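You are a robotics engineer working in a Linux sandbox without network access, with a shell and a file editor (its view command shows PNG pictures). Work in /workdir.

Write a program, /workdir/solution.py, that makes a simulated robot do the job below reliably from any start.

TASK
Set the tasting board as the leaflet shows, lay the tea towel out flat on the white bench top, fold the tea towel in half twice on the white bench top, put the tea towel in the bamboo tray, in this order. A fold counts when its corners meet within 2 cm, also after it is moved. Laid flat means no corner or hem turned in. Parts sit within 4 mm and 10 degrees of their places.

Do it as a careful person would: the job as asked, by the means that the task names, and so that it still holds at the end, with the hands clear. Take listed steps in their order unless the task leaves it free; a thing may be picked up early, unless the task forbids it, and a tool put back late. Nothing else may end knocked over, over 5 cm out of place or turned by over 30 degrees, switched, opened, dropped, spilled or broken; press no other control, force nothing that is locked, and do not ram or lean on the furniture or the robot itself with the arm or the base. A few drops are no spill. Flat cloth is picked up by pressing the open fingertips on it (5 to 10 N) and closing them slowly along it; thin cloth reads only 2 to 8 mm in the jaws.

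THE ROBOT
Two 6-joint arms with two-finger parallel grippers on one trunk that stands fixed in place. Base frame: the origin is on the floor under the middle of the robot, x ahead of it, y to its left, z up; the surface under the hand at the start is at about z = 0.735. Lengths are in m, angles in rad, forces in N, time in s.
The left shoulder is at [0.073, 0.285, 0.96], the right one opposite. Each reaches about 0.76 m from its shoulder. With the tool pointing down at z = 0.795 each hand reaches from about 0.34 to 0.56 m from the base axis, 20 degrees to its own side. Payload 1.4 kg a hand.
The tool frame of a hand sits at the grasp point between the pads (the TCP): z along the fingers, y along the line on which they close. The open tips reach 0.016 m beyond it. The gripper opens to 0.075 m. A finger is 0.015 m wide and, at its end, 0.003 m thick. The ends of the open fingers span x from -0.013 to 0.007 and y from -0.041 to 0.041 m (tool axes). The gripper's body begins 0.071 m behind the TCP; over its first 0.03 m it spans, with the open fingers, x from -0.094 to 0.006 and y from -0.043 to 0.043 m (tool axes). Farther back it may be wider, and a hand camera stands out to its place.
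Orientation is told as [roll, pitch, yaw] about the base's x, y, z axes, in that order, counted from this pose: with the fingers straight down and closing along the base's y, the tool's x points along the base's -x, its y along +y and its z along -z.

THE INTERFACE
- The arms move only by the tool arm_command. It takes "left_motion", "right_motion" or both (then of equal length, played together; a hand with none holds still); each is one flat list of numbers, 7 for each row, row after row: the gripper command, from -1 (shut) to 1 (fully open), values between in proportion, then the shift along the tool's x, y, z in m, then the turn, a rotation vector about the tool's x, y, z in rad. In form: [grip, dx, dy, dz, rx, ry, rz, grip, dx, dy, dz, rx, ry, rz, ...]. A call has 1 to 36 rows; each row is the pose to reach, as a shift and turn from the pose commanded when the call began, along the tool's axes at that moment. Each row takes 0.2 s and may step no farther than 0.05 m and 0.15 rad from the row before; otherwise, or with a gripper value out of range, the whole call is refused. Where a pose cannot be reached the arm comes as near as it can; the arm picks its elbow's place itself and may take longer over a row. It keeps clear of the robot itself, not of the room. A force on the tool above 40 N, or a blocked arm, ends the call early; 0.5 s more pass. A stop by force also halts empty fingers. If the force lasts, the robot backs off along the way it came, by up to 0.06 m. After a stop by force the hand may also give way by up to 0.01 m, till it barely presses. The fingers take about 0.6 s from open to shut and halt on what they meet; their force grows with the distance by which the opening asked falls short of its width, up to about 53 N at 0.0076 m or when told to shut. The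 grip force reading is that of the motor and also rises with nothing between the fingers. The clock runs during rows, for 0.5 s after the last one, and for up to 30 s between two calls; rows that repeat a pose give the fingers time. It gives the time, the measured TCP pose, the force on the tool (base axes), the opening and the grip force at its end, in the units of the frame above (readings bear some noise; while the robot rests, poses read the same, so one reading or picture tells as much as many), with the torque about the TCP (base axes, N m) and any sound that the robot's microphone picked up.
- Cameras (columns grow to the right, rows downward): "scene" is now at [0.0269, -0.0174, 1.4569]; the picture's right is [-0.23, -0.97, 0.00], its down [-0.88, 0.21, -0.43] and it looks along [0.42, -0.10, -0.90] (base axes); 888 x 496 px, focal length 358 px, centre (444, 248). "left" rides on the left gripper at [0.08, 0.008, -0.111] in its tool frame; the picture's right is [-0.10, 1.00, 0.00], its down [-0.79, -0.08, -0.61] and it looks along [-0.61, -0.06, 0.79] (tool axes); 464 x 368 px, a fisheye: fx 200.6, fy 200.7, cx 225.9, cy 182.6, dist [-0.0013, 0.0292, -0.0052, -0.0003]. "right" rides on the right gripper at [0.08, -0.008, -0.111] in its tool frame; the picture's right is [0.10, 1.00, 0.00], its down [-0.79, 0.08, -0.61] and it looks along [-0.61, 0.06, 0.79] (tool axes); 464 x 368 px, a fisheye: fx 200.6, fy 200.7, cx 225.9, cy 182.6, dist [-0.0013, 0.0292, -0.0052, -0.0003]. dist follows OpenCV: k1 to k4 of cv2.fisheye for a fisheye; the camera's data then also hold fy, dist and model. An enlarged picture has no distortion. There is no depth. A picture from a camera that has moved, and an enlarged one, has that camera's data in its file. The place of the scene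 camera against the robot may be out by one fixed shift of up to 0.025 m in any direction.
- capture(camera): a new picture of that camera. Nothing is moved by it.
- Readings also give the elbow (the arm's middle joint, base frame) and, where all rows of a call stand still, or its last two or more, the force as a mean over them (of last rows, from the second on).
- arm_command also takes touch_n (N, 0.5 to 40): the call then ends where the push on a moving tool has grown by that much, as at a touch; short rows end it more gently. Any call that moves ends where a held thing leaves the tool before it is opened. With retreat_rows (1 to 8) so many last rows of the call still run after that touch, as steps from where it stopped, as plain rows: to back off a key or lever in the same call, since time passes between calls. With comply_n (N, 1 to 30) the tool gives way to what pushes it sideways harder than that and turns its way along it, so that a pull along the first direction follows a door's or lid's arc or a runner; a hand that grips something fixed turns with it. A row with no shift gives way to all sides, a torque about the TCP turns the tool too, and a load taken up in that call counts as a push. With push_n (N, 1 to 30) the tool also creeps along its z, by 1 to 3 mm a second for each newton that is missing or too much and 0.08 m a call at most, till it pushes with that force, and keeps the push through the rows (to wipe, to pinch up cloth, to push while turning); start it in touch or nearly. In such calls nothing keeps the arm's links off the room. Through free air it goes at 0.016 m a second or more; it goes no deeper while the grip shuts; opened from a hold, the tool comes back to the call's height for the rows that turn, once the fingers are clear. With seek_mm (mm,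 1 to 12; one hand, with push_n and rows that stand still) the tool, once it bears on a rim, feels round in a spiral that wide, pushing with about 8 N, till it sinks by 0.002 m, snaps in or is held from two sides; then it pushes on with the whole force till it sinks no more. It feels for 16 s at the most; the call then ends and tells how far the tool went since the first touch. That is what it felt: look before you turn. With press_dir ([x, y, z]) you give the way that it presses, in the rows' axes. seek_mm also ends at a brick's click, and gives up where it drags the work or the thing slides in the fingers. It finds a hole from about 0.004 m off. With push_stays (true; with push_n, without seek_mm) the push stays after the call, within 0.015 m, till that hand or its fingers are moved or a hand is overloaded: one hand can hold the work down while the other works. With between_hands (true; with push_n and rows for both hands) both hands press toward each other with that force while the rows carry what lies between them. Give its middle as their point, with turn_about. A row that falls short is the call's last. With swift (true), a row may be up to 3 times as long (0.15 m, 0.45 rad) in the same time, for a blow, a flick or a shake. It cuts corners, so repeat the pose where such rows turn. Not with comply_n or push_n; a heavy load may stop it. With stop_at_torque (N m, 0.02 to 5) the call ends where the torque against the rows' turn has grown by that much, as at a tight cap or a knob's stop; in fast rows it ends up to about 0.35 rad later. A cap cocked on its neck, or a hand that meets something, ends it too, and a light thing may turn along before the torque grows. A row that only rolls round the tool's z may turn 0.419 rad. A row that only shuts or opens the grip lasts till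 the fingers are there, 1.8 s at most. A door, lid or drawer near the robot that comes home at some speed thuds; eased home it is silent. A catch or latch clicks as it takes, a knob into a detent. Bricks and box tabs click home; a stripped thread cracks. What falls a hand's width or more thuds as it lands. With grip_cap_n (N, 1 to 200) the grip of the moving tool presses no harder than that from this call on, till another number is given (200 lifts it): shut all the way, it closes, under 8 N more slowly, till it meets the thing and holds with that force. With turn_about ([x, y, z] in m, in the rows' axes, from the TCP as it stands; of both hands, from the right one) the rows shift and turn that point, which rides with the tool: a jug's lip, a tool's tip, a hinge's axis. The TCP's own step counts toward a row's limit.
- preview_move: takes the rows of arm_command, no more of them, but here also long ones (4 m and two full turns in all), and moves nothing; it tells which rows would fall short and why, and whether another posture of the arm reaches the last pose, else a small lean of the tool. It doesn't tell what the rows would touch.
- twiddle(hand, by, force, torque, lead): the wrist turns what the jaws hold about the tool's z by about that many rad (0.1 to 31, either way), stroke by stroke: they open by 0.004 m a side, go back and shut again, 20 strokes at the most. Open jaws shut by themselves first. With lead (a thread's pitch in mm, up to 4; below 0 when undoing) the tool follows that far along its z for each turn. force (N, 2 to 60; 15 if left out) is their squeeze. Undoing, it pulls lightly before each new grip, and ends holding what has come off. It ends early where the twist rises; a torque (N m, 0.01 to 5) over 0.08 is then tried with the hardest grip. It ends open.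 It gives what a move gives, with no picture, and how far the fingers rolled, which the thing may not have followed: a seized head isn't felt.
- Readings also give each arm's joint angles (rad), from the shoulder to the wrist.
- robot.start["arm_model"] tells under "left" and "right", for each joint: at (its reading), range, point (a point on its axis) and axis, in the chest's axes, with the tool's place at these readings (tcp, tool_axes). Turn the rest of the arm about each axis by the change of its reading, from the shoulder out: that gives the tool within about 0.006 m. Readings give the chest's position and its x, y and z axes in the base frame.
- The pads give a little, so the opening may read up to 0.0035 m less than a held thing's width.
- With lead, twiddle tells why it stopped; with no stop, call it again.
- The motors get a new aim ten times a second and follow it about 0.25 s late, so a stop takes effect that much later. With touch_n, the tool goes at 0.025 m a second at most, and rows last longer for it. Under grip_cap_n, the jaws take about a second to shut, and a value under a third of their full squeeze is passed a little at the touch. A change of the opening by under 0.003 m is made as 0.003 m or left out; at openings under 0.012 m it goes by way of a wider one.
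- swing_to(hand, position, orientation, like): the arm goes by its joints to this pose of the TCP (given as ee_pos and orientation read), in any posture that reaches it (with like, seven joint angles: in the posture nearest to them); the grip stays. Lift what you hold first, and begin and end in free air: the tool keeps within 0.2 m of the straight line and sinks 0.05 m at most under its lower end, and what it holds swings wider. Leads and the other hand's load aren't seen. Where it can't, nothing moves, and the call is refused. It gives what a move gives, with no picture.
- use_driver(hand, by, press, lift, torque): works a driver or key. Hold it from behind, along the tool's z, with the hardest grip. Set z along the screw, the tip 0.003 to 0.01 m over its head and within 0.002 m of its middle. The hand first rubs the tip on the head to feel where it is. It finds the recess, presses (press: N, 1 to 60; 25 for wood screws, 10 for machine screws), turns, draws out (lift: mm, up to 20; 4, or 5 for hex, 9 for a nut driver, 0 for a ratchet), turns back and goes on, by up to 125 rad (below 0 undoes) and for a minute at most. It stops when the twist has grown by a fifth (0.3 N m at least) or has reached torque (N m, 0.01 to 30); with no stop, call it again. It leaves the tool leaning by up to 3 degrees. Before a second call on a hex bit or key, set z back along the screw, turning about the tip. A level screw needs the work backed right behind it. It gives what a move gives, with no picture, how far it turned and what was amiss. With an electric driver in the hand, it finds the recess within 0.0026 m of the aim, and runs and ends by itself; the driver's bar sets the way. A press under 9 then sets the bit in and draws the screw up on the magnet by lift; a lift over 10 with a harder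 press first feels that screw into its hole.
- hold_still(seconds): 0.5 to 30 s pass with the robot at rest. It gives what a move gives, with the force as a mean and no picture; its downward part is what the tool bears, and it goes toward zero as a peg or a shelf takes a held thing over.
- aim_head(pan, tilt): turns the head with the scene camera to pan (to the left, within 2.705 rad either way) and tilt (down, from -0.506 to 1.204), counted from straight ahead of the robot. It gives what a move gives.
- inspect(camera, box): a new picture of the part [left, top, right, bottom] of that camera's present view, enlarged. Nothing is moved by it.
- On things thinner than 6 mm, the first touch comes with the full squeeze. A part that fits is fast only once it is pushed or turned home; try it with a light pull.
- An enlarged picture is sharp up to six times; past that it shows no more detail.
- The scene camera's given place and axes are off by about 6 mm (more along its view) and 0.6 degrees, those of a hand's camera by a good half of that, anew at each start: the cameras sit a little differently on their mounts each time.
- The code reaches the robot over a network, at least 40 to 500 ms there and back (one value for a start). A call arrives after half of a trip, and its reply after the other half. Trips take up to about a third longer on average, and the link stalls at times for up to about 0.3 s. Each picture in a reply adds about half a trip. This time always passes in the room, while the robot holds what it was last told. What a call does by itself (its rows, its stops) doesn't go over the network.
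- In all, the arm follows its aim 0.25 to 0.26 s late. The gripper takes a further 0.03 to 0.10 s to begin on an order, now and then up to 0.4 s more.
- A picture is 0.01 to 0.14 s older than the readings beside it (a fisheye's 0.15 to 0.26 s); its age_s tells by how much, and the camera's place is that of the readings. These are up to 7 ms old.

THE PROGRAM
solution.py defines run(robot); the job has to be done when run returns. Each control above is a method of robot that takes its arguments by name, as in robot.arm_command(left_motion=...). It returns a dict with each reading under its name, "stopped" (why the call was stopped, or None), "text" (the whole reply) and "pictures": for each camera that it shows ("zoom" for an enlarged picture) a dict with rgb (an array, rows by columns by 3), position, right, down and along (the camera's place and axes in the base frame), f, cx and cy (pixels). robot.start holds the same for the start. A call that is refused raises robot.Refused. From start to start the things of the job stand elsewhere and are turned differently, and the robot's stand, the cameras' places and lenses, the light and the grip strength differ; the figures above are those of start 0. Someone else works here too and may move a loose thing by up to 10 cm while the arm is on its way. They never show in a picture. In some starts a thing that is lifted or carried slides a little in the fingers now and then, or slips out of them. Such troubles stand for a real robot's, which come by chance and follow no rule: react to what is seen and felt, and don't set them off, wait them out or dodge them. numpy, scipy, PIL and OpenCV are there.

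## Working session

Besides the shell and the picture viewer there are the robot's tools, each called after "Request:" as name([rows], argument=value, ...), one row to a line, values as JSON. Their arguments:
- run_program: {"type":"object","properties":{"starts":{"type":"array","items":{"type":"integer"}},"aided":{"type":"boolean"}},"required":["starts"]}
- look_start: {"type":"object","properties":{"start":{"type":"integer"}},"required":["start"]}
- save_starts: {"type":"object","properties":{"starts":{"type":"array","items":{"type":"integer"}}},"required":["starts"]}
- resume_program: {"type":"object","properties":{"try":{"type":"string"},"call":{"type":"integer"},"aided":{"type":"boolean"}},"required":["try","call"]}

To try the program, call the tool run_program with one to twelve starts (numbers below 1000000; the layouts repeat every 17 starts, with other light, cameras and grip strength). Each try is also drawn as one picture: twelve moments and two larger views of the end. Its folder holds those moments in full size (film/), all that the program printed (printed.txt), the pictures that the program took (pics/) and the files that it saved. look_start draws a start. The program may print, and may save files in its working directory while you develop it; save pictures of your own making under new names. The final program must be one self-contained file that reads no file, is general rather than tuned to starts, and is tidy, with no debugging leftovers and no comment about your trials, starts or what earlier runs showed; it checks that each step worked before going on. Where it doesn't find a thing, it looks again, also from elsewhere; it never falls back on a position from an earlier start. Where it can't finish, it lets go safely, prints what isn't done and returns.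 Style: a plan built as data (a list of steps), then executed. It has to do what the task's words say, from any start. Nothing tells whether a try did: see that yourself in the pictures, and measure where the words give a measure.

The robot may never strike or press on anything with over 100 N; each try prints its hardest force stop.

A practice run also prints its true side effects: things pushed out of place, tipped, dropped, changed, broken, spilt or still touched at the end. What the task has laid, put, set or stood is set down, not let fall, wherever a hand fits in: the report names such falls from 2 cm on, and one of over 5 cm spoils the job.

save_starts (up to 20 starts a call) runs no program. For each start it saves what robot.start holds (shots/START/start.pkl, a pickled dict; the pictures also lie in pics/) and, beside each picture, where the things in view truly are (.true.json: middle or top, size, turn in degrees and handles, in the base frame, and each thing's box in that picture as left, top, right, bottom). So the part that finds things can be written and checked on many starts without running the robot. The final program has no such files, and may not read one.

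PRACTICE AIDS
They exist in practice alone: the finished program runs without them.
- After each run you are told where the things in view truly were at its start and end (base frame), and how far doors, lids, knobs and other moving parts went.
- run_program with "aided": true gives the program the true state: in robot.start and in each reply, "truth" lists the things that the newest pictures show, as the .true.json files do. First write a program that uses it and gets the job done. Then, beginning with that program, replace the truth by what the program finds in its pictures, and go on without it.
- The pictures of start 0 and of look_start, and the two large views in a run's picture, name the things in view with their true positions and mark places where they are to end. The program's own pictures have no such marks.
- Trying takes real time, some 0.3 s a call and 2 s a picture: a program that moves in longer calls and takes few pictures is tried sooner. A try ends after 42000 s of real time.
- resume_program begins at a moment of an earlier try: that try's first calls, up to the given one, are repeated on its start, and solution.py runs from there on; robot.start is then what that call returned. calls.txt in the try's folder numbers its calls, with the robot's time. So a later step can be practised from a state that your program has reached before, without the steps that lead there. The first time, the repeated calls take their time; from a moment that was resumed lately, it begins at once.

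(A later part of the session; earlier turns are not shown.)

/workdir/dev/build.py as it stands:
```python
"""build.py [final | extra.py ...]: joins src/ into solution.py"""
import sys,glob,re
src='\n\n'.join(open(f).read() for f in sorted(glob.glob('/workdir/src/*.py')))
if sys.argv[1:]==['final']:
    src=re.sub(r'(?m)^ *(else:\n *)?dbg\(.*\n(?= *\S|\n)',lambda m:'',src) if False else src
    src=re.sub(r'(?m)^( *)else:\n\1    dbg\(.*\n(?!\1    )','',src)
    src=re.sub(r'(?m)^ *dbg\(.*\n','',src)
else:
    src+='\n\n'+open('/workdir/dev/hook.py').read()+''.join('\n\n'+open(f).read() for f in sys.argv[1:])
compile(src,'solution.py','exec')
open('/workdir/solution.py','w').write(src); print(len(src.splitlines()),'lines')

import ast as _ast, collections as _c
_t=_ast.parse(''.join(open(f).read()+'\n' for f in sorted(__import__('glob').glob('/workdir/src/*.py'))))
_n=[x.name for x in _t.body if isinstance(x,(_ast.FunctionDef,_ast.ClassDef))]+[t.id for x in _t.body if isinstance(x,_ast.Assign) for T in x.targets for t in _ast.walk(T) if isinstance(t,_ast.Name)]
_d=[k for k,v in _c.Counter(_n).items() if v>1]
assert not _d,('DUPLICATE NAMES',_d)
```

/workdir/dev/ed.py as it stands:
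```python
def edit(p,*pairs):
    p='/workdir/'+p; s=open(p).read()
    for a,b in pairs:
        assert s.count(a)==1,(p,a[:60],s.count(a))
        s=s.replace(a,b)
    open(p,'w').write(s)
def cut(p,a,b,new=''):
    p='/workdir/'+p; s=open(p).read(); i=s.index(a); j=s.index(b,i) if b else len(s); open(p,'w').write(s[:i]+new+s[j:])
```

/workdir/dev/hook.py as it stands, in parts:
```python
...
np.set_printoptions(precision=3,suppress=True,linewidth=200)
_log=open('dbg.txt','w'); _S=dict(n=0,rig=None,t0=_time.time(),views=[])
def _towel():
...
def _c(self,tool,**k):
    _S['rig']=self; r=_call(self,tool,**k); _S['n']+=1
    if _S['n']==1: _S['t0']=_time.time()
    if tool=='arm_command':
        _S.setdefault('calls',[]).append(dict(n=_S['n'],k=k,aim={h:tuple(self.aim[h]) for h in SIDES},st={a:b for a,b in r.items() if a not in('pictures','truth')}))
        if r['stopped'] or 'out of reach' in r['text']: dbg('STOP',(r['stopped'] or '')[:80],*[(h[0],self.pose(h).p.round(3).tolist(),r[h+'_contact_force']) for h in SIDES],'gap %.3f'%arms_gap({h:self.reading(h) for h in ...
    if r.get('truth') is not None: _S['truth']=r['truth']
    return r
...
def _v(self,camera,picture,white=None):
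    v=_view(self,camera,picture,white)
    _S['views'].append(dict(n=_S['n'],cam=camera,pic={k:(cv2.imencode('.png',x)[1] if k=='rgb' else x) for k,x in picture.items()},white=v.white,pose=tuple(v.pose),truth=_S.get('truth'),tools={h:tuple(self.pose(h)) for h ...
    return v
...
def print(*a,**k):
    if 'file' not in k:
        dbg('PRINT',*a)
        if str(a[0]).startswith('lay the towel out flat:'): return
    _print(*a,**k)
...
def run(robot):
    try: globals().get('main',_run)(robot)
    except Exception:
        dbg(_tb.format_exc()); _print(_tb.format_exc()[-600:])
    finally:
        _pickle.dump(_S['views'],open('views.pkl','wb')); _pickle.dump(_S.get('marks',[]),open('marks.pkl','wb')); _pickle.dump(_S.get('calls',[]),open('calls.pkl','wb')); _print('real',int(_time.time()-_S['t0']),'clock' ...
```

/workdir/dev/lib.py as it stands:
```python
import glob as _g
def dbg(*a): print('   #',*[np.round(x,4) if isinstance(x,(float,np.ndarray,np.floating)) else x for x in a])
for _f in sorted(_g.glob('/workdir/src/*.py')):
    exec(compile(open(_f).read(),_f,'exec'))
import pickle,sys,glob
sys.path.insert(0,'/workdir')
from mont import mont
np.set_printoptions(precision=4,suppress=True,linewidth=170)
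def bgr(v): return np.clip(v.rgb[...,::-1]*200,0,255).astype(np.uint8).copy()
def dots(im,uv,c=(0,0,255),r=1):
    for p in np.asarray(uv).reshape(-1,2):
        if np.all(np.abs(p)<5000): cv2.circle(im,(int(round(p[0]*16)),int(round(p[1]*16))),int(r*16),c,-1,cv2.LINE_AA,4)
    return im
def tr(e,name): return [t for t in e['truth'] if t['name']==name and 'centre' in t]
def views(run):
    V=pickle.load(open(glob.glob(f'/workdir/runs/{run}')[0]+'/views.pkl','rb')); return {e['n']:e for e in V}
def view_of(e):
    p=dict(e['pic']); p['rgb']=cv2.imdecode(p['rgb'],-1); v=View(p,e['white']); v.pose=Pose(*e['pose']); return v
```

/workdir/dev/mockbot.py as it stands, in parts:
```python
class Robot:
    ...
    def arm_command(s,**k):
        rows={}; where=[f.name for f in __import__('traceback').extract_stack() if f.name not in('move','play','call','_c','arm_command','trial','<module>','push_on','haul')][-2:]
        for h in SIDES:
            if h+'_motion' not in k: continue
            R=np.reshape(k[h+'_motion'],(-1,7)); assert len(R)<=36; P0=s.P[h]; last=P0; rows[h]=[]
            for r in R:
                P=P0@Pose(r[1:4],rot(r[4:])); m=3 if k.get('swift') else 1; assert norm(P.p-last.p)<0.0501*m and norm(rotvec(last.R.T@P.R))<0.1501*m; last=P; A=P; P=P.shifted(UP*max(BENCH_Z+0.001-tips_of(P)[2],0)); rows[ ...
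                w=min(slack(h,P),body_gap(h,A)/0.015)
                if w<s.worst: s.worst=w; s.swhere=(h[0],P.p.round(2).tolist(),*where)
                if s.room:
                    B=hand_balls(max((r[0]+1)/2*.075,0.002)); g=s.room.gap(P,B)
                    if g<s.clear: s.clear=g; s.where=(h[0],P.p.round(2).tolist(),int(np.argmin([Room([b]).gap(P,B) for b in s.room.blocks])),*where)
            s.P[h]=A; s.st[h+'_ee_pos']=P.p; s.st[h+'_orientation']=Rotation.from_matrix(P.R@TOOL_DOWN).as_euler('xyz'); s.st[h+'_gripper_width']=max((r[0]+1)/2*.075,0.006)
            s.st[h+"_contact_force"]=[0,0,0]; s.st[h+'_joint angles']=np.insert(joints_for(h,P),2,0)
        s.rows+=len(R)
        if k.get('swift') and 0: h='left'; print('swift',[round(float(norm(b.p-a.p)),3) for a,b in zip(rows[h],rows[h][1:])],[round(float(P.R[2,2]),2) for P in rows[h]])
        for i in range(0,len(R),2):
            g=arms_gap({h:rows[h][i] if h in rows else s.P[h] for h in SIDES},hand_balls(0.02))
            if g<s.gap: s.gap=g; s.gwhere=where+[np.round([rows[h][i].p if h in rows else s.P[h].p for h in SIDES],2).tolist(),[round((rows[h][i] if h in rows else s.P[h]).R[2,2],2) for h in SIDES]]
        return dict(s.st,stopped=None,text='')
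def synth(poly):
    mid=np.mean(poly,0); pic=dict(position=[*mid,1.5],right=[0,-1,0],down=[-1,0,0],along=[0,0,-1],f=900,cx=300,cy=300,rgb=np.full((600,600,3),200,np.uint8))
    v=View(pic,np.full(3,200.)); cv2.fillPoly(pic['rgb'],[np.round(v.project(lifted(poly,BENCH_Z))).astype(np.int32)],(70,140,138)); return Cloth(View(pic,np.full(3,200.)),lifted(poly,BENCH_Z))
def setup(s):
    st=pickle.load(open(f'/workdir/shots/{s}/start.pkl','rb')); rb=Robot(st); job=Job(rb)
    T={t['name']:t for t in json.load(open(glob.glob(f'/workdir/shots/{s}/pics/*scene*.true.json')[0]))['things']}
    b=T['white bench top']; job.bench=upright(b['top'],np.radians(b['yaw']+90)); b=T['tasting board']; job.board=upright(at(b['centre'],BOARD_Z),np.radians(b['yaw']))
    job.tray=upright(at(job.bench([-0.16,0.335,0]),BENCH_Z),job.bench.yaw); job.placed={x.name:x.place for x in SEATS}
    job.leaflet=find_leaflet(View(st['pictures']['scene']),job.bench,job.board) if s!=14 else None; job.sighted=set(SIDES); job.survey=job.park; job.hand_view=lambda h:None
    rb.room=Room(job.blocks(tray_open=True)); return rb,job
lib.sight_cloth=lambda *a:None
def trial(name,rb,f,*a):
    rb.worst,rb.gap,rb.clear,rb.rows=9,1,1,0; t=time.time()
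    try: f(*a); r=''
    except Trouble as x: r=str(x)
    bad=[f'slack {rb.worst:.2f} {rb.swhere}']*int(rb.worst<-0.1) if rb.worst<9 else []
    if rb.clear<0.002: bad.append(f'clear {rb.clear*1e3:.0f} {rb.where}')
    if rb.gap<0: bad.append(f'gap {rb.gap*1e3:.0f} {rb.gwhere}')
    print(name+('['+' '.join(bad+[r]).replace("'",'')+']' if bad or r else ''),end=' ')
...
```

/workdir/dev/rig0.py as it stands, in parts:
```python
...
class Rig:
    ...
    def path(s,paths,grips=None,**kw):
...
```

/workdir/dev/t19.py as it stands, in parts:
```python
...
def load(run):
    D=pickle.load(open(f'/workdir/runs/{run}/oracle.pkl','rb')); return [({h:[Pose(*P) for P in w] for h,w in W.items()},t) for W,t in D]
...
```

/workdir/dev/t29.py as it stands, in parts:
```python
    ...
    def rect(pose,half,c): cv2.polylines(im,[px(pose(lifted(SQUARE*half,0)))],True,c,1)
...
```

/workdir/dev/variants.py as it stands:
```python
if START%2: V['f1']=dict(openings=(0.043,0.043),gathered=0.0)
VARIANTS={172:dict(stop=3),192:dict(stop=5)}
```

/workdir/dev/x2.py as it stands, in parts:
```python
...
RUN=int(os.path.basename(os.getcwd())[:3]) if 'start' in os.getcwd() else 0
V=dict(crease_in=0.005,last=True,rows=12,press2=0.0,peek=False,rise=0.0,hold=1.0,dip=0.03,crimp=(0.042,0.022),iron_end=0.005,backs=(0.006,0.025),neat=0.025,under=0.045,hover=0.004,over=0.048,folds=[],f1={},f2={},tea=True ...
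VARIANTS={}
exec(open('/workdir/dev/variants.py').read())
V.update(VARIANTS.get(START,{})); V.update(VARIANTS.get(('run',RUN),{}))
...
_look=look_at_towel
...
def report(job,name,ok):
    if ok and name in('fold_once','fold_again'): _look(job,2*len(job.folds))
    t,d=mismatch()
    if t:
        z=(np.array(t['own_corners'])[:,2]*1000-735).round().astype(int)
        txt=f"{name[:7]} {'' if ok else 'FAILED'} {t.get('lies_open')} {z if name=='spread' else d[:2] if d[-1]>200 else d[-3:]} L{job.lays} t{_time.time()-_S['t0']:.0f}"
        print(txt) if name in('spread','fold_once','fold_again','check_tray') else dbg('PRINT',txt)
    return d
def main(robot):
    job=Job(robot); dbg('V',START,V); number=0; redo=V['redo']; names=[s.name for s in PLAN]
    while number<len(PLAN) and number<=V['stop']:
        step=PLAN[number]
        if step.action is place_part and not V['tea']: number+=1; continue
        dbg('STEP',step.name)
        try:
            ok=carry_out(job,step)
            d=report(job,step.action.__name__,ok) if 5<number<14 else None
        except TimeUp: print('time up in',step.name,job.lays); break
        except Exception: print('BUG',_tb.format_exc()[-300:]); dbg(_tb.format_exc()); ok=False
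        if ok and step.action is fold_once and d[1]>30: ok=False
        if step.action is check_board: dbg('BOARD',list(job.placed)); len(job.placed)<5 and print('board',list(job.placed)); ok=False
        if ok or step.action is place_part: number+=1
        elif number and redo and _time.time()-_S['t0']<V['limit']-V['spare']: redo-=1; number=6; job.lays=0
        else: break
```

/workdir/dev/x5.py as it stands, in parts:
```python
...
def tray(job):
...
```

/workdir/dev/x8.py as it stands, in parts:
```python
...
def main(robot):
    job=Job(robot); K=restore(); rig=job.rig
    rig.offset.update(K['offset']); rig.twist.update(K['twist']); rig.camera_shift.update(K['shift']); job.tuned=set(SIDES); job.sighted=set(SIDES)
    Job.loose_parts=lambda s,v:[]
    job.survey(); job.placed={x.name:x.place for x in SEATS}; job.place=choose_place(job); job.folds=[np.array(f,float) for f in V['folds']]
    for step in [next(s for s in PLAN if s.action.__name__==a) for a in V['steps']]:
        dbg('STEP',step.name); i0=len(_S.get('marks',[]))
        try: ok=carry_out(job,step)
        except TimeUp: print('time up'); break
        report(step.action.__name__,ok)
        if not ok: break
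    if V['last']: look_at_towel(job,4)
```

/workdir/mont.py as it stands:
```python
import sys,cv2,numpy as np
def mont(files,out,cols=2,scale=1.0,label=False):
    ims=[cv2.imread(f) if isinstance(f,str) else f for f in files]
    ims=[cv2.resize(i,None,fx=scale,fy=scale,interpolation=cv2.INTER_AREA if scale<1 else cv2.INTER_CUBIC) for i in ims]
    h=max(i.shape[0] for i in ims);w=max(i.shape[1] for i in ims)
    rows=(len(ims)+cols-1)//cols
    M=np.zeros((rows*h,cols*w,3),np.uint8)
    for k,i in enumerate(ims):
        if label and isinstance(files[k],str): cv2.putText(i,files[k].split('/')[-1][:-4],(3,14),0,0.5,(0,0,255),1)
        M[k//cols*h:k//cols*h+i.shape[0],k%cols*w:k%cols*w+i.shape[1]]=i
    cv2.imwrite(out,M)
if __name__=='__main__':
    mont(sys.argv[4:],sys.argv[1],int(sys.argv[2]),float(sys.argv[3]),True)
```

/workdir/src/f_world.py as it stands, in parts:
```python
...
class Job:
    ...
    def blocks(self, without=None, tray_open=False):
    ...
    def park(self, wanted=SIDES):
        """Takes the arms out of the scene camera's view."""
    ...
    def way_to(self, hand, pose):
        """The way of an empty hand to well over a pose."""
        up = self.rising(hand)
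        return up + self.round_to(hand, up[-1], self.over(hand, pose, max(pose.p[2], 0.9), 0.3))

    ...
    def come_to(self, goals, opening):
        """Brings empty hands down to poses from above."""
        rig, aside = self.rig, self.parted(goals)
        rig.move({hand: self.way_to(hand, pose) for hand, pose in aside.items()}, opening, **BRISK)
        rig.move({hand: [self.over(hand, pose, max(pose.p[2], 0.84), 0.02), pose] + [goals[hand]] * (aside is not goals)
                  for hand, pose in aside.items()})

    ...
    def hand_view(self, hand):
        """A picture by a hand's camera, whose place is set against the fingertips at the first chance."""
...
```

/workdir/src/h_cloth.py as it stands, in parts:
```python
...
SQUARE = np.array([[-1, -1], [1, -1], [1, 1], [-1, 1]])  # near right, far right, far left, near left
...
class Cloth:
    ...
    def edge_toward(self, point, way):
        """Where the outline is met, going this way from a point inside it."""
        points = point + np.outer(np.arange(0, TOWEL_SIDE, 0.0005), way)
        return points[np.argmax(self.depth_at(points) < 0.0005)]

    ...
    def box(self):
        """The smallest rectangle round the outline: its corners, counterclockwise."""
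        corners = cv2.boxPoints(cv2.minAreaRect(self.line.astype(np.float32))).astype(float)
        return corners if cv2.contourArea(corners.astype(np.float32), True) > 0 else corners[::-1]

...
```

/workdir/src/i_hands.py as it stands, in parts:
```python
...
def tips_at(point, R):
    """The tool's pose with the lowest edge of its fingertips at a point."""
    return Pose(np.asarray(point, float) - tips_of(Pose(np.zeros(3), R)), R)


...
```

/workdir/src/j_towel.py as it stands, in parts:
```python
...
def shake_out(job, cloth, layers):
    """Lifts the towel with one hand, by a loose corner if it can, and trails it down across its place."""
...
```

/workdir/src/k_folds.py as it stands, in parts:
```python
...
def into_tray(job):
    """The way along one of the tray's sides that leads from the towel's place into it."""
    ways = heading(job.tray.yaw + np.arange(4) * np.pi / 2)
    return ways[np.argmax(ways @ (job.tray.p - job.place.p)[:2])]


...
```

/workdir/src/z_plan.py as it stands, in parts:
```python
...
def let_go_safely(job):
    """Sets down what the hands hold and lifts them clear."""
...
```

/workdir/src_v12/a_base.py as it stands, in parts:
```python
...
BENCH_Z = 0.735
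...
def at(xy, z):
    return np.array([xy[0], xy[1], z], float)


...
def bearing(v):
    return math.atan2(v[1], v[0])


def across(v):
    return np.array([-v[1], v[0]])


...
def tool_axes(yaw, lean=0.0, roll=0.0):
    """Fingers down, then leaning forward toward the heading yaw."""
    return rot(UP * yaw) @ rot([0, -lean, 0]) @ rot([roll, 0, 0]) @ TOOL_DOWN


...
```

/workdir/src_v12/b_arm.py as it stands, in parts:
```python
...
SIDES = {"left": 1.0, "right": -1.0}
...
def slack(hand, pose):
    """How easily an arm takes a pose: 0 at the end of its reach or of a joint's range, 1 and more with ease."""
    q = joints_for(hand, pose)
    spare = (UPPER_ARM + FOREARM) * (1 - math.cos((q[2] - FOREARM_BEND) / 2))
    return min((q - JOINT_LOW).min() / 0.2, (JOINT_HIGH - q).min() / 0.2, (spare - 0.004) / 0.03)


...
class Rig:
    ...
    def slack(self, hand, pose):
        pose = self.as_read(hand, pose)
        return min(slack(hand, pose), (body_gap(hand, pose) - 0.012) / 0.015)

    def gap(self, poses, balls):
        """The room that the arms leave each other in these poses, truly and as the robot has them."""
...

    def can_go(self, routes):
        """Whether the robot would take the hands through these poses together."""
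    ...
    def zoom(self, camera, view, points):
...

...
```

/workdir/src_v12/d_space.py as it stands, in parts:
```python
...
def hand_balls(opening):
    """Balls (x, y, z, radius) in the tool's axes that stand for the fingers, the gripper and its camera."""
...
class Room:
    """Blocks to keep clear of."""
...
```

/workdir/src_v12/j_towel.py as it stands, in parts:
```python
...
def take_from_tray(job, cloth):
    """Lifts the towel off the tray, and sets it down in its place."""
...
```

```bash
cd /workdir/dev; grep -l mockbot *.py; for f in $(grep -l "trial(" t*.py mock*.py | grep -v mockbot); do echo "## $f"; cat $f; done | cut -c1-260 | head -60
```

```text
mock.py
t35.py
t46.py
t63.py
## t46.py
import lib,json,time
from t16 import *
exec(open('x2.py').read().split('class TimeUp')[0]); lib.V=V
exec(open('mockbot.py').read())
lib.dbg=lambda *a:None
for s in (0,3,5,7):
    rb,job=setup(s); job.park(); job.place=P=choose_place(job); h=TOWEL_SIDE/2; e=0.03
    c=synth(P(lifted([[-h,-h+e],[-h+e,-h],[h-e,-h],[h,-h+e],[h,h-e],[h-e,h],[-h+e,h],[-h,h-e]],0))[:,:2])
    for g in c.gaps(c.square(P.yaw))[:4]: job.park(); trial('iron',rb,iron,job,c,g)
    print()
## mock.py
"""kinematic dry run of the towel steps on synthetic towels"""
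import lib
from t16 import *
import json,time
exec(open('x2.py').read().split('class TimeUp')[0]); lib.V=V
exec(open('mockbot.py').read())
if __name__=='__main__':
    lib.dbg=lambda *a:None
    W=views('010_start2'); heap=cloth_of(view_of(W[292]))
    for s in [int(a) for a in sys.argv[1:]]:
        rb,job=setup(s%17)
        if s%17==14: job.leaflet=None
        job.park(); job.place=P=choose_place(job); print(s,P.p[:2].round(2),end=' ')
        h=TOWEL_SIDE/2; rect=lambda x0,x1,y0,y1:P(lifted([[x0,y0],[x1,y0],[x1,y1],[x0,y1]],0))[:,:2]
        def lay(c): job.park(); lay_out(job,c,choose_corners(job,c,0.048,0),INSET)
        def over(c,f=turn_over,d=INSET):
            job.park(); p=hem_pinches(job,c,c.square(P.yaw))
            if not p[0]: raise Trouble('no hem')
            f(job,c,*p)
        def strokes(c,near):
            sq=c.square(P.yaw,near); out=''
            for g in c.gaps(sq):
                if flaw(g)>1: job.park(); out+='y' if stroke(job,c,sq,g) else 'N'
            if 'N' in out: raise Trouble(out)
        if os.environ.get('HEAP'): trial('heap',rb,lay,heap); trial('round',rb,bring_round,job,heap)
        rb.verbose=len(sys.argv)==2; trial('over',rb,over,synth(rect(-h,h,-h,h))); trial('hemlay',rb,over,synth(rect(-h,h,-h,h)),lay_out,0.024); cl=P.p[0]-0.26-h
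        e=0.03; 0 and trial('ears',rb,strokes,synth(P(lifted([[-h,-h+e],[-h+e,-h],[h-e,-h],[h,-h+e],[h,h-e],[h-e,h],[-h+e,h],[-h,h-e]],0))[:,:2]),None)
        0 and trial('hem',rb,strokes,synth(rect(-h-min(cl,.05),h-.032-min(cl,.05),-h,h)),1)
        L={}; pl=choose_lay
        def spy(job,fold,p,w,way,turn,goals): L['p']=pl(job,fold,p,w,way,turn,goals); L['way']=way; L['pin']=p; return L['p']
        lib.choose_lay=spy; sl=slide_towel
        def spy2(job,c,l,m): L['goal']=m[0][1]; sl(job,c,l,m)
        lib.slide_towel=spy2
        def laid(w): way=L['way']; g=L['p'][-1].point+way*0.02; u=across(way[:2]); return synth(np.array([g[:2]-b*way[:2]+e*w*u for b,e in ((0,-1),(0,1),(h,1),(h,-1))]))
        def seq(*cs):
            it=iter(cs); lib.look_at_towel=lambda job,l=1:(job.park(),next(it)())[1]
        def show(): print(L['p'][-1].point[:2].round(2),*['%.2f'%x for x,_ in held_poses(job,rb.room,L['pin'],L['p'][-1]).values()],end=' ')
        if rb.verbose: lib.dbg=lambda *a:a[0] in('slide','crease pinches','lengthwise') and print('\n',*a)
        seq(lambda:synth(rect(-h,h,-h,h)),lambda:laid(h)); trial('f1',rb,fold_once,job)
        if job.folds:
            show(); c=laid(h); seq(lambda:c); trial('turn',rb,turn_lengthwise,job)
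            c=synth(L['goal']+SQUARE*[h/2,h]@np.array([job.folds[-1],across(job.folds[-1])])); seq(lambda:c,lambda:laid(h/2)); trial('f2',rb,fold_again,job)
        if len(job.folds)==2:
            show(); c=laid(h/2); seq(lambda:c); trial('turn',rb,turn_to_tray,job)
            w=into_tray(job); g=job.tray.p[:2]-(TRAY_HALF[0]+0.11+h/2)*w; c=synth(g+SQUARE@np.array([w,across(w)])*h/2); seq(lambda:c,lambda:c); trial('tray',rb,put_in_tray,job)
        lib.choose_lay=pl; print()
## mock4.py
import mock,lib,sys
```

```bash
cd /workdir/dev; cat > e3.py <<'E'
from ed import *
edit('dev/mockbot.py',('job.sighted=set(SIDES)','job.offsets={h:[np.zeros(3)] for h in SIDES}'),('lib.sight_cloth=lambda *a:None','lib.sight_cloth=lib.sight_close=lambda *a:None'),("s.st[h+'_gripper_width']=max((r[0]+1)/2*.075,0.006)","s.st[h+'_gripper_width']=max((r[0]+1)/2*.075,0.004)"))
edit('dev/mock.py',("        if os.environ.get('HEAP'): trial('heap',rb,lay,heap); trial('round',rb,bring_round,job,heap)\n",
"""        def shake(c,cr,l): job.park(); job.creases=[(np.array(w),1) for w in cr]; shake_out(job,c,l)
        if os.environ.get('HEAP'):
            trial('heap',rb,lay,heap); trial('shake',rb,shake,heap,[],2); w=into_tray(job)
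            for e in (1,-1):
                trial('shT',rb,shake,synth(job.tray.p[:2]+SQUARE@np.array([w,across(w)])*h/2),[w,e*across(w)],8)
                trial('shP',rb,shake,synth(rect(-h/2,h/2,-h/2,h/2)),[[-1,0],[0,e]],2)
"""))
edit('dev/hook.py',
("_S=dict(n=0,rig=None,t0=_time.time(),views=[])","_S=dict(n=0,rig=None,t0=_time.time())\nimport os as _os\n_D='/workdir/data/'+_os.path.basename(_os.getcwd()); _os.makedirs(_D,exist_ok=True); _cf=open(_D+'/calls.pks','wb')"),
("_S.setdefault('calls',[]).append(dict(n=_S['n'],k=k,aim={h:tuple(self.aim[h]) for h in SIDES},st={a:b for a,b in r.items() if a not in('pictures','truth')}))",
 "_pickle.dump(dict(n=_S['n'],k=k,aim={h:tuple(self.aim[h]) for h in SIDES},st={a:b for a,b in r.items() if a not in('pictures','truth')}),_cf); _cf.flush()"),
("    _S['views'].append(dict(n=","    _pickle.dump(dict(n="),
("if k not in('pictures','text','truth','arm_model')}))","if k not in('pictures','text','truth','arm_model')}),open(f\"{_D}/{_S['n']}.pkl\",'wb'))"),
("_pickle.dump(_S['views'],open('views.pkl','wb')); ",""),("_pickle.dump(_S.get('calls',[]),open('calls.pkl','wb')); ",""))
edit('dev/lib.py',("def views(run):\n","""class _Lazy(dict):
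    def __getitem__(s,k): return pickle.load(open(dict.__getitem__(s,k),'rb'))
    def items(s): return ((k,s[k]) for k in s)
def views(run):
    d=glob.glob(f'/workdir/data/{run}')
    if d: return _Lazy(sorted((int(f.split('/')[-1][:-4]),f) for f in glob.glob(d[0]+'/*.pkl')))
"""))
cut('dev/x2.py',"V=dict(","VARIANTS={}","V=dict(last=True,folds=[],tea=True,stop=99,limit=10000,spare=1800,redo=8)\n")
edit('dev/x2.py',("        if ok and step.action is fold_once and d[1]>30: ok=False\n","        if ok and step.action in(turn_lengthwise,fold_again,turn_to_tray): side_view(job,step.action)\n"),
("L{job.lays} t","n{_S['n']} t"),
("def main(robot):","""def side_view(job,action):
    try:
        c=_look(job,4); out=-job.folds[-1 if action is turn_to_tray else 0]; edge=c.edge_toward(c.middle,out); room=Room(job.blocks()); opts=[]
        for h in SIDES:
            for lean in (0.8,0.62,0.5):
                T=tips_at(at(edge+(0.06 if action is turn_lengthwise else 0.01)*out,BENCH_Z+0.04),tool_axes(bearing(-out),lean))
                if job.rig.slack(h,T)>0.1 and room.gap(T,hand_balls(0.075))>0.015 and job.rig.can_go({h:job.way_to(h,T)+[T]}): opts.append((lean,h,T)); break
        if not opts: dbg('SIDE none'); return
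        lean,h,T=max(opts,key=lambda o:o[0]); job.come_to({h:T},0.075); v=job.hand_view(h); dbg('SIDE',action.__name__,h,lean)
        B=c.box()
        for p in B[np.argsort(B@sum(job.folds))[:3-len(job.folds)]]: job.rig.zoom(h,v,at(p,BENCH_Z+0.005)+0.045*np.concatenate([np.eye(3),-np.eye(3)])*[1,1,.5])
    except Trouble as x: dbg('SIDE',x); let_go_safely(job)
def main(robot):"""))
edit('dev/x8.py',('job.sighted=set(SIDES)','job.offsets={h:[rig.offset[h]] for h in SIDES}'),('report(step.action.__name__,ok)','report(job,step.action.__name__,ok)'))
open('variants.py','w').write("VARIANTS={172:dict(stop=2)}\n")
E
python3 e3.py; HEAP=1 timeout 500 python3 mock.py 0 3 5 7 11 2>&1 | cut -c1-900
```

```text
Traceback (most recent call last):
  File "/workdir/dev/mock.py", line 9, in <module>
    W=views('010_start2'); heap=cloth_of(view_of(W[292]))
  File "/workdir/dev/lib.py", line 21, in views
    V=pickle.load(open(glob.glob(f'/workdir/runs/{run}')[0]+'/views.pkl','rb')); return {e['n']:e for e in V}
                  ~~~~^^^^^^^^^^^^^^^^^^^^^^^^^^^^^^^^^^^^^^^^^^^^^^^^^^^^^^^^
FileNotFoundError: [Errno 2] No such file or directory: '/workdir/runs/010_start2/views.pkl'
```

```bash
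cd /workdir/dev; sed -i "s|    W=views('010_start2'); heap=cloth_of(view_of(W\[292\]))|    heap=synth(np.array([[0.36,-0.1],[0.5,-0.12],[0.53,0.02],[0.47,0.13],[0.35,0.1]]))|" mock.py; HEAP=1 timeout 550 python3 mock.py 0 3 5 7 11 2>&1 | cut -c1-900
```

```text
0 [ 0.41 -0.09] heap[clear 1 (l, [0.34, 0.08, 0.75], 8, press_on, settle) ] shake shT[slack -0.13 (r, [0.41, 0.19, 0.8], press_on, settle) clear -3 (r, [0.39, 0.15, 0.75], 8, press_on, settle) ] shP shT shP over hemlay f1 [ 0.41 -0.07] 0.00 0.00 turn f2[gap -10 [press_on, settle, [[0.46, -0.09, 0.76], [0.43, -0.19, 0.73]], [np.float64(-0.7), np.float64(-0.8)]] ] [ 0.43 -0.03] 0.00 0.01 turn tray 
3 [0.44 0.06] heap shake shT shP shT shP over hemlay f1 [0.43 0.06] 0.00 0.00 turn f2 [0.41 0.04] 0.00 0.01 turn tray 
5 [0.4 0.1] heap shake shT shP shT shP over hemlay f1 [0.42 0.14] 0.00 0.00 turn f2[gap -9 [press_on, settle, [[0.44, 0.11, 0.78], [0.44, 0.01, 0.76]], [np.float64(-0.69), np.float64(-0.75)]] ] [0.42 0.16] 0.00 0.00 turn tray 
7 [ 0.44 -0.06] heap shake shT shP shT shP over hemlay f1 [ 0.43 -0.07] 0.00 0.00 turn f2[gap -0 [press_on, settle, [[0.46, -0.03, 0.76], [0.44, -0.13, 0.72]], [np.float64(-0.7), np.float64(-0.76)]] ] [ 0.43 -0.07] 0.00 0.01 turn tray 
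11 [0.45 0.03] heap shake shT shP shT shP over hemlay f1 [0.42 0.03] 0.00 0.00 turn f2[gap -4 [press_on, settle, [[0.48, 0.03, 0.79], [0.45, -0.07, 0.76]], [np.float64(-0.75), np.float64(-0.7)]] ] [ 0.42 -0.01] 0.00 0.01 turn tray 
```

```bash
cd /workdir/dev; python3 build.py x2.py; cat ../src/e_find.py; ls ../shots/8/pics ../shots/33/pics; python3 - <<'E'
import json,glob
for s in (8,110,127,144):
    T=json.load(open(glob.glob(f'/workdir/shots/{s}/pics/*scene*.true.json')[0]))['things']
    print(s,[(t['name'][:12],t.get('centre',t.get('top')),t.get('yaw')) for t in T])
E
```

```text
3033 lines
# ---------------------------------------------------------------- finding the things

Part = namedtuple("Part", "kind pose")
Seat = namedtuple("Seat", "name kind place")  # place: in the board's axes
SEATS = [Seat("teapot", POT, upright(at(POT_SEAT, -SEAT_DEPTH))),
         Seat("lid", LID, upright(at(POT_SEAT, -SEAT_DEPTH + 0.041))),
         *(Seat(f"cup {k + 1}", CUP, upright(at(seat, -SEAT_DEPTH))) for k, seat in enumerate(CUP_SEATS))]
WORK_MIDDLE = np.array([0.4, 0.0])


def is_wood(view):
    return (view.warm > 0.07) & (view.green < -0.02) & (view.red < 0.06)


def is_bare(view):
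    return (np.abs(view.warm) < 0.04) & (np.abs(view.green) < 0.025) & (view.light > 0.5)


def is_clay(view):
    return view.red > 0.07


def is_glaze(view):
    return (view.green > 0.025) & (view.teal < 0.03)


def is_cloth(view):
    return view.teal > 0.05


def beyond_edge(slab, half, points):
    """How far points lie outside a rectangle, seen from above (below 0: inside)."""
    return (np.abs((np.asarray(points)[..., :2] - slab.p[:2]) @ slab.R[:2, :2]) - half).max(-1)


def slab_corners(slab, half, margin=0.0):
    return slab(lifted((half + margin) * np.array([[-1, -1], [1, -1], [1, 1], [-1, 1]]), 0.0))


def levelled(pose, z):
    return upright(at(pose.p, z), pose.yaw)


def find_bench(view, robot_mask):
    chart = Chart(WORK_MIDDLE, 1.1, 0.008)
    top = chart.draw(view, (is_bare(view) | is_cloth(view) | is_wood(view)) & ~robot_mask) > 0.5
    green = chart.draw(view, (view.green > 0.03) & ~is_cloth(view) & ~robot_mask) > 0.5
    evidence = sum(blobs(opened(top, 2), 1)[:1]) - 3.0 * opened(green, 4)
    rough, score = find_slab(chart, evidence, BENCH_HALF, np.radians(np.arange(-90, 90, 3)), 0.0)
    if score < 0.2:
        raise Trouble("the white bench top isn't in view")
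    bench = fit_pose([view], bench_edges, rough, [0.05, 0.05, 0, 0, 0, 0.15], [0.06, 0.04, 0.03, 0.02, 0.01],
                     [robot_mask.astype(np.float32)]).pose
    return upright(bench.p, bench.yaw + np.pi * (bench.R[:, 0] @ bench.p < 0))


def wood_evidence(view, chart):
    return chart.draw(view, np.where(is_wood(view), 1.0, -1.0 * is_bare(view)))


def not_board(view):
    """What may hide the board: the dark hand, clay, glaze and cloth."""
    dark = (view.light < 0.5) & (view.warm < 0.07)
    return grown(opened(dark & (view.light < 0.33) | is_clay(view) | (view.green > 0.03), 1), 1).astype(np.float32)


def board_in_scene(rig, view, tray):
    """The board's pose by the scene camera, its real height as that camera sees it, and the enlarged picture."""
    chart = Chart(WORK_MIDDLE, 0.65, 0.005, BOARD_Z)
    evidence = wood_evidence(view, chart)
    if tray:
        evidence[beyond_edge(tray, TRAY_HALF, chart.points) < 0.02] = -1
    rough, score = find_slab(chart, evidence, BOARD_HALF, np.radians(np.arange(0, 180, 6)))
    if score < 0.2:
        raise Trouble("the tasting board isn't in view")
    corners = slab_corners(rough, BOARD_HALF, 0.02)
    close = rig.zoom("scene", view, np.concatenate([corners, corners + 0.06 * UP]))
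    hidden, fits = [not_board(close)], []
    for yaw in (0, np.pi):
        guess = rough @ upright(np.zeros(3), yaw)
        fit = fit_pose([close], board_edges, guess, [0.02, 0.02, 0.02, 0.008, 0.008, 0.1],
                       [0.012, 0.006, 0.003, 0.0015, 0.001], hidden)
        fits.append((fit.share + clay_or_glaze(close, fit.pose), fit))
    fit = max(fits, key=lambda f: f[0])[1]
    if fit.share < 0.45:
        raise Trouble("the tasting board doesn't show clearly")
    return fit.pose, close


def clay_or_glaze(view, board):
    """How much of the pot and the cups shows where they would stand on a board in this pose."""
    tops = [(seat.kind, view.project((board @ seat.place)(UP * seat.kind.height))) for seat in SEATS]
    return sum(0.2 * float(sample(is_glaze(view) if kind is CUP else is_clay(view), uv)) for kind, uv in tops)


def find_leaflet(view, bench, board):
    """The block that the leaflet's stand takes up, from the brown pictures on it; None if it doesn't show."""
    chart = Chart(board.p, 0.55, 0.004)
    prints = opened(ndimage.binary_fill_holes(chart.draw(view, view.warm > 0.05) > 0.5), 2)
    prints &= beyond_edge(board, BOARD_HALF, chart.points) > 0.03
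    prints &= beyond_edge(bench, BENCH_HALF, chart.points) < 0.0
    back = bench.R[:, 0]
    patches = [chart.points[blob] for blob in blobs(prints, 0.0025 / chart.cell ** 2)]
    patches = [p for p in patches if (p.mean(0) - board.p) @ back > 0.08 and len(p) * chart.cell ** 2 < 0.035]
    if len(patches) < 2:
        return None
    points = np.concatenate(patches)
    facing = max((at(heading(bearing(back) + turn), 0) for turn in np.arange(-0.6, 0.6, 0.02)),
                 key=lambda d: (points @ d).min() - points.mean(0) @ d)
    front = (points @ facing).min()
    row = points[points @ facing < front + 0.1] @ np.cross(UP, facing)
    middle = (front + 0.085) * facing + (row.min() + row.max()) / 2 * np.cross(UP, facing)
    return Block(upright(at(middle, BENCH_Z), bearing(facing)), np.array([0.095, 0.22]), 0.0, BENCH_Z + 0.27)


def find_tray(view, middle, reach, others):
    """The tray's pose in a view, and how much of it showed; others: blocks that it can't be."""
    chart = Chart(middle, reach, 0.005, TRAY_RIM_Z - 0.005)
    evidence = wood_evidence(view, chart)
    for block in others:
        evidence[beyond_edge(block.pose, block.half, chart.points) < 0.02] = -1
    rough, score = find_slab(chart, evidence, TRAY_HALF, np.radians(np.arange(-45, 45, 5)))
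    fit = fit_pose([view], tray_edges, rough.at_height(TRAY_RIM_Z), [0.01, 0.01, 0.005, 0.01, 0.01, 0.1],
                   [0.012, 0.006, 0.003], [not_board(view)])
    return fit.pose, score if fit.share > 0.4 else 0.0


def spots_of(kind, view, middle, reach):
    """Where parts of a kind may stand, going by their colour and size."""
    if kind is CUP:
        chart = Chart(middle, reach, 0.002, BENCH_Z + CUP.height)
        return round_spots(chart, chart.draw(view, is_glaze(view)), 0.017, 0.027, 0.4)
    chart = Chart(middle, reach, 0.002, BENCH_Z + (0.03 if kind is POT else 0.01))
    clay = closed(chart.draw(view, is_clay(view)) > 0.5, 2)
    clay = ndimage.binary_fill_holes(clay)
    return round_spots(chart, clay, *((0.028, 0.038, 0.62) if kind is POT else (0.018, 0.027, 0.62)))


def fit_part(edges, view, guess, shift, tilt, hidden=None):
    reaches = [r for r in (0.012, 0.007, 0.004, 0.003) if r < 1.6 * np.max(shift)] + [0.002, 0.001, 0.0007]
    return fit_pose([view], edges, guess, [*np.broadcast_to(shift, 3), tilt, tilt, 0.0], reaches, [hidden])


def spout_turn(view, pot, turns):
    """The pot's pose, turned about its axis so that its handle and spout lie on those in the picture."""
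    clay = is_clay(view) | (view.light < 0.1) & (view.red > 0.05)
    centre = view.project(pot(UP * 0.025))
    scale = view.focal[0] / norm(pot.p - view.pose.p)
    rows, columns = np.indices(clay.shape)
    near = (np.hypot(columns - centre[0], rows - centre[1]) < 0.06 * scale) & ~view.covered([pot(POT_BODY)], 2)
    evidence = (np.where(clay, 1.0, -1.0 * (view.light > 0.33)) * near).astype(np.float32)

    def overlap(turn):
        mask = np.zeros(clay.shape, np.uint8)
        balls = (pot @ upright(np.zeros(3), turn))(POT_LIMBS[:, :3])
        radii = POT_LIMBS[:, 3] * view.focal[0] / ((balls - view.pose.p) @ view.pose.R[:, 2])
        for uv, radius in zip(np.round(view.project(balls) * 8).astype(int), radii):
            cv2.circle(mask, tuple(map(int, uv)), int(radius * 8), 1, -1, cv2.LINE_8, 3)
        return cv2.sumElems(cv2.bitwise_and(evidence, evidence, mask=mask))[0]

    best = max(turns, key=overlap)
    best = max(best + np.arange(-0.05, 0.051, 0.01), key=overlap)
    return pot @ upright(np.zeros(3), best)


def seats_filled(view, board, leeway=1.0):
    """The seats in which the right part stands, going by an enlarged picture of the board."""
    filled = []
    for seat in SEATS:
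        place = board @ seat.place
        if seat.kind is LID:
            mouth = sample(view.light, view.project(place(turned([(8, 10), (13, 10)])))).mean()
            belly = np.percentile(sample(view.light, view.project(place(turned([(24, 4)])))), 70)
            there = SEATS[0] in filled and mouth > 0.62 * belly
        else:
            fit = fit_part(seat.kind.seated_edges, view, place, [0.003, 0.003, 0.0005], 0.02)
            there = fit.share * leeway > (0.3 if seat.kind is POT else 0.55) and norm(fit.pose.p - place.p) < 0.0025 * leeway
            if there and seat.kind is POT:
                there = abs(wrap(spout_turn(view, fit.pose, np.arange(-3.1, 3.2, 0.1)).yaw - place.yaw)) < 0.12 * leeway
        if there:
            filled.append(seat)
    return filled
../shots/33/pics:
000_left.json
000_left.png
000_left.true.json
000_right.json
000_right.png
000_right.true.json
000_scene.json
000_scene.png
000_scene.true.json

../shots/8/pics:
000_left.json
000_left.png
000_left.true.json
000_right.json
000_right.png
000_right.true.json
000_scene.json
000_scene.png
000_scene.true.json
8 [('tasting boar', [0.62, 0.11, 0.743], -58.0), ('clay teapot', [0.519, -0.022, 0.759], 124.0), ('teapot lid', [0.42, 0.125, 0.748], -44.0), ('tasting cup', [0.316, 0.131, 0.752], -54.0), ('tasting cup', [0.521, -0.156, 0.752], -31.0), ('tasting cup', [0.638, -0.141, 0.752], 149.0), ('tea towel', [0.447, 0.288, 0.749], None), ('white bench ', [0.445, 0.361, 0.735], -45.0), ('bamboo tray', [0.095, 0.484, 0.746], -45.0)]
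110 [('tasting boar', [0.619, 0.11, 0.743], -58.0), ('clay teapot', [0.519, -0.021, 0.759], 124.0), ('teapot lid', [0.42, 0.125, 0.748], -44.0), ('tasting cup', [0.316, 0.131, 0.752], -54.0), ('tasting cup', [0.521, -0.156, 0.752], -31.0), ('tasting cup', [0.638, -0.141, 0.752], 149.0), ('tea towel', [0.447, 0.288, 0.749], None), ('white bench ', [0.445, 0.361, 0.735], -45.0), ('bamboo tray', [0.095, 0.484, 0.739], -45.0), ('bamboo tray', [0.095, 0.484, 0.746], -45.0)]
127 [('tasting boar', [0.62, 0.11, 0.743], -58.0), ('clay teapot', [0.519, -0.022, 0.759], 124.0), ('teapot lid', [0.42, 0.125, 0.748], -44.0), ('tasting cup', [0.316, 0.131, 0.752], -54.0), ('tasting cup', [0.521, -0.156, 0.752], -31.0), ('tasting cup', [0.638, -0.141, 0.752], 149.0), ('tea towel', [0.447, 0.288, 0.749], None), ('white bench ', [0.445, 0.361, 0.735], -45.0), ('bamboo tray', [0.095, 0.484, 0.739], -45.0), ('bamboo tray', [0.095, 0.484, 0.746], -45.0)]
144 [('tasting boar', [0.619, 0.11, 0.743], -58.0), ('clay teapot', [0.519, -0.021, 0.759], 124.0), ('teapot lid', [0.42, 0.125, 0.748], -44.0), ('tasting cup', [0.316, 0.131, 0.752], -54.0), ('tasting cup', [0.521, -0.156, 0.752], -31.0), ('tasting cup', [0.638, -0.141, 0.752], 149.0), ('tea towel', [0.447, 0.288, 0.749], None), ('white bench ', [0.445, 0.361, 0.735], -45.0), ('bamboo tray', [0.095, 0.484, 0.746], -45.0)]
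```

Request:
run_program(starts=[172], aided=true)

```text
start 172: the program ran to its end; ended at 231 s after 207 calls; force stops 0; side effects: none; picture: runs/063_start172/film.png
truly, at the start (base frame, m): tasting board middle [0.577, -0.36, 0.743], turned -93.0 degrees; clay teapot middle [0.409, -0.286, 0.759], turned -109.0 degrees; teapot lid middle [0.44, -0.147, 0.748], turned -139.0 degrees; tasting cup middle [0.323, -0.537, 0.752], turned 159.0 degrees; tasting cup middle [0.362, -0.068, 0.752], turned 98.0 degrees; tasting cup middle [0.331, -0.423, 0.752], turned 111.0 degrees; tea towel middle [0.494, 0.007, 0.749], its own corners [[0.49, 0.129, 0.736], [0.442, 0.027, 0.736], [0.551, -0.079, 0.736], [0.539, 0.075, 0.736]], 31% lying open; white bench top top [0.62, -0.01, 0.735], turned -90.0 degrees; bamboo tray top [0.46, 0.325, 0.739], turned -90.0 degrees; bamboo tray middle [0.46, 0.325, 0.746], turned -90.0 degrees; dosing cup middle [0.47, -0.85, 0.754], turned -90.0 degrees; dosing cup middle [0.54, -0.86, 0.754], turned -90.0 degrees
truly, at the end (base frame, m): tasting board middle [0.576, -0.361, 0.743], turned -94.0 degrees; clay teapot middle [0.611, -0.365, 0.769], turned -97.0 degrees; teapot lid middle [0.613, -0.365, 0.799], turned -161.0 degrees; tasting cup middle [0.323, -0.537, 0.752], turned 159.0 degrees; tasting cup middle [0.362, -0.068, 0.752], turned 98.0 degrees; tasting cup middle [0.331, -0.423, 0.752], turned 111.0 degrees; tea towel middle [0.494, 0.007, 0.749], its own corners [[0.49, 0.129, 0.736], [0.442, 0.027, 0.736], [0.551, -0.079, 0.736], [0.539, 0.075, 0.736]], 31% lying open; white bench top top [0.62, -0.01, 0.735], turned -90.0 degrees; bamboo tray top [0.46, 0.325, 0.739], turned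 -90.0 degrees; leaflet middle [0.798, -0.333, 0.868], turned -97.0 degrees
put the teapot in its place: the hand's camera doesn't show the teapot clearly
put the teapot in its place: the hand's camera doesn't show the teapot clearly
real 257 clock 230.3 calls 207
```

```bash
cd /workdir; ls data/*/ | wc -l; du -sh data; cat runs/061_start172/printed.txt; head -42 runs/063_start172/dbg.txt | cut -c1-170; python3 -c "
from mont import mont
import cv2
mont([cv2.imread('shots/8/pics/000_scene.png'),cv2.imread('shots/33/pics/000_scene.png')],'pics/a.png',2,0.9)"; cat shots/33/pics/000_scene.json
```

```text
124
52M	data
put the teapot in its place: the hand's camera doesn't show the board or the tray clearly
real 359 clock 273.0 calls 236
   0    0.0 V 172 {'last': True, 'folds': [], 'tea': True, 'stop': 2, 'limit': 10000, 'spare': 1800, 'redo': 8}
   0    0.0 STEP look the bench over
  10    6.1 not a cup [ 0.396 -0.6  ] 0.0938
  11    6.1 not a cup [ 0.328 -0.602] 0.0
  12    6.1 not a cup [0.528 0.58 ] 0.1667
  13    6.1 not a cup [0.47 0.58] 0.0938
  14    6.1 not a cup [ 0.462 -0.596] 0.0
  15    6.1 not a cup [ 0.274 -0.598] 0.1042
  16    6.1 not a cup [ 0.514 -0.598] 0.1042
  17    6.1 not a cup [ 0.666 -0.598] 0.0833
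  17    6.1 survey [ 0.574 -0.357  0.751] -93.3301 [] ('teapot', [0.405, -0.283, 0.735]) ('lid', [0.435, -0.143, 0.735]) ('cup', [0.357, -0.065, 0.735]) ('cup', [0.32, -0
  17    6.1 STEP put the teapot in its place
  25    6.1 not a cup [ 0.334 -0.602] 0.0833
  26    6.1 not a cup [ 0.47  -0.598] 0.1146
  27    6.1 not a cup [0.47 0.58] 0.0938
  28    6.1 not a cup [0.528 0.58 ] 0.0833
  29    6.1 not a cup [ 0.394 -0.6  ] 0.0
  30    6.1 not a cup [ 0.51  -0.596] 0.1146
  30    6.1 survey [ 0.574 -0.357  0.751] -93.3154 [] ('teapot', [0.406, -0.283, 0.735]) ('lid', [0.435, -0.143, 0.735]) ('cup', [0.32, -0.537, 0.735]) ('cup', [0.357, -0
  30    6.1 grasp teapot 0.4333 right 0.62 0.688 0.9893 None
  34   30.7 fingers right [-0.005 -0.003 -0.001] 0.9375
  34   30.7 slab seen [-84.148 -20.689  -0.75 ] [-1.272  1.143 -9.16 ] 0.3473
  35   30.7 shares 0.0
  35   30.7  
  35   30.7 PRINT put the teapot in its place: the hand's camera doesn't show the teapot clearly
  46   40.0 not a cup [ 0.326 -0.598] 0.1146
  47   40.0 not a cup [ 0.276 -0.596] 0.0
  48   40.0 not a cup [ 0.47  -0.598] 0.0938
  49   40.0 not a cup [0.47 0.58] 0.0938
  50   40.0 not a cup [0.528 0.58 ] 0.1354
  51   40.0 not a cup [ 0.426 -0.596] 0.0
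  52   40.0 not a cup [ 0.376 -0.598] 0.0
  53   40.0 not a cup [ 0.522 -0.598] 0.0833
  53   40.0 survey [ 0.574 -0.357  0.751] -93.3184 [] ('teapot', [0.427, -0.36, 0.735]) ('lid', [0.435, -0.143, 0.735]) ('cup', [0.32, -0.537, 0.735]) ('cup', [0.328, -0.
  53   40.0 grasp teapot 0.4364 right 0.62 -1.3764 -1.1051 None
  57   55.5 slab seen [  8.378 -20.49   -7.332] [-0.255  0.482 -4.315] 0.9309
  58   55.5 shares 0.4375
  58   55.5  
  58   55.5 PRINT put the teapot in its place: the hand's camera doesn't show the teapot clearly
  69   63.0 not a cup [ 0.272 -0.598] 0.0938
  70   63.0 not a cup [0.47 0.58] 0.0938
  71   63.0 not a cup [ 0.394 -0.602] 0.0
{"position": [-0.5784, 4.5771, 2.1937], "right": [-0.9619, 0.2733, 0.0], "down": [0.0741, 0.2607, -0.9626], "along": [-0.2631, -0.9259, -0.2711], "f": 258.5, "cx": 444.0, "cy": 248.0, "age_s": 0.09}
```

View /workdir/pics/a.png

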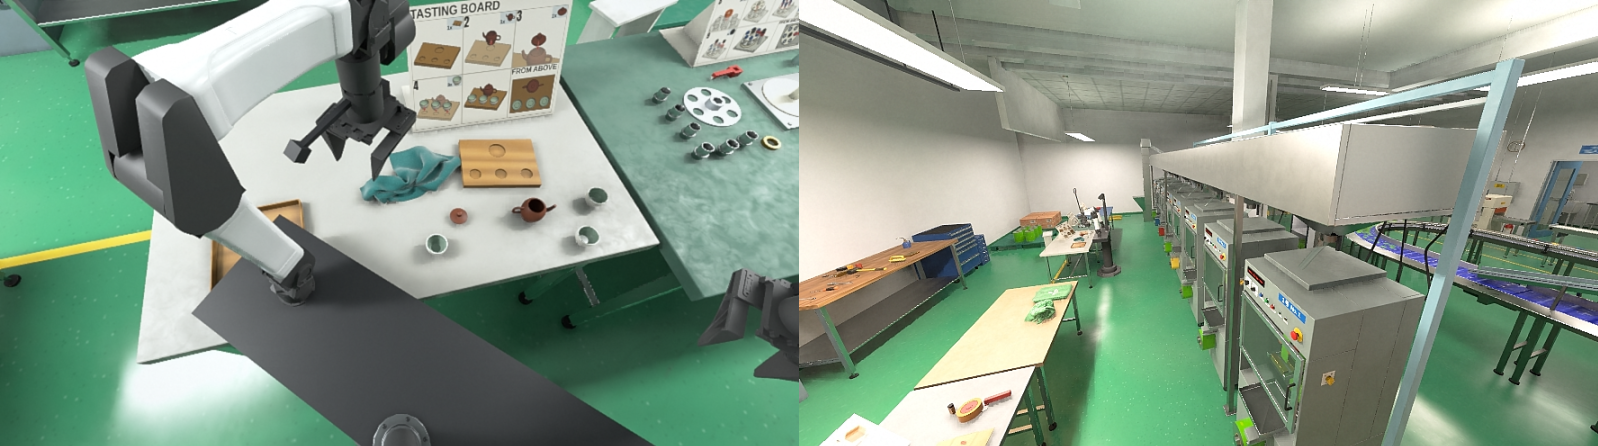

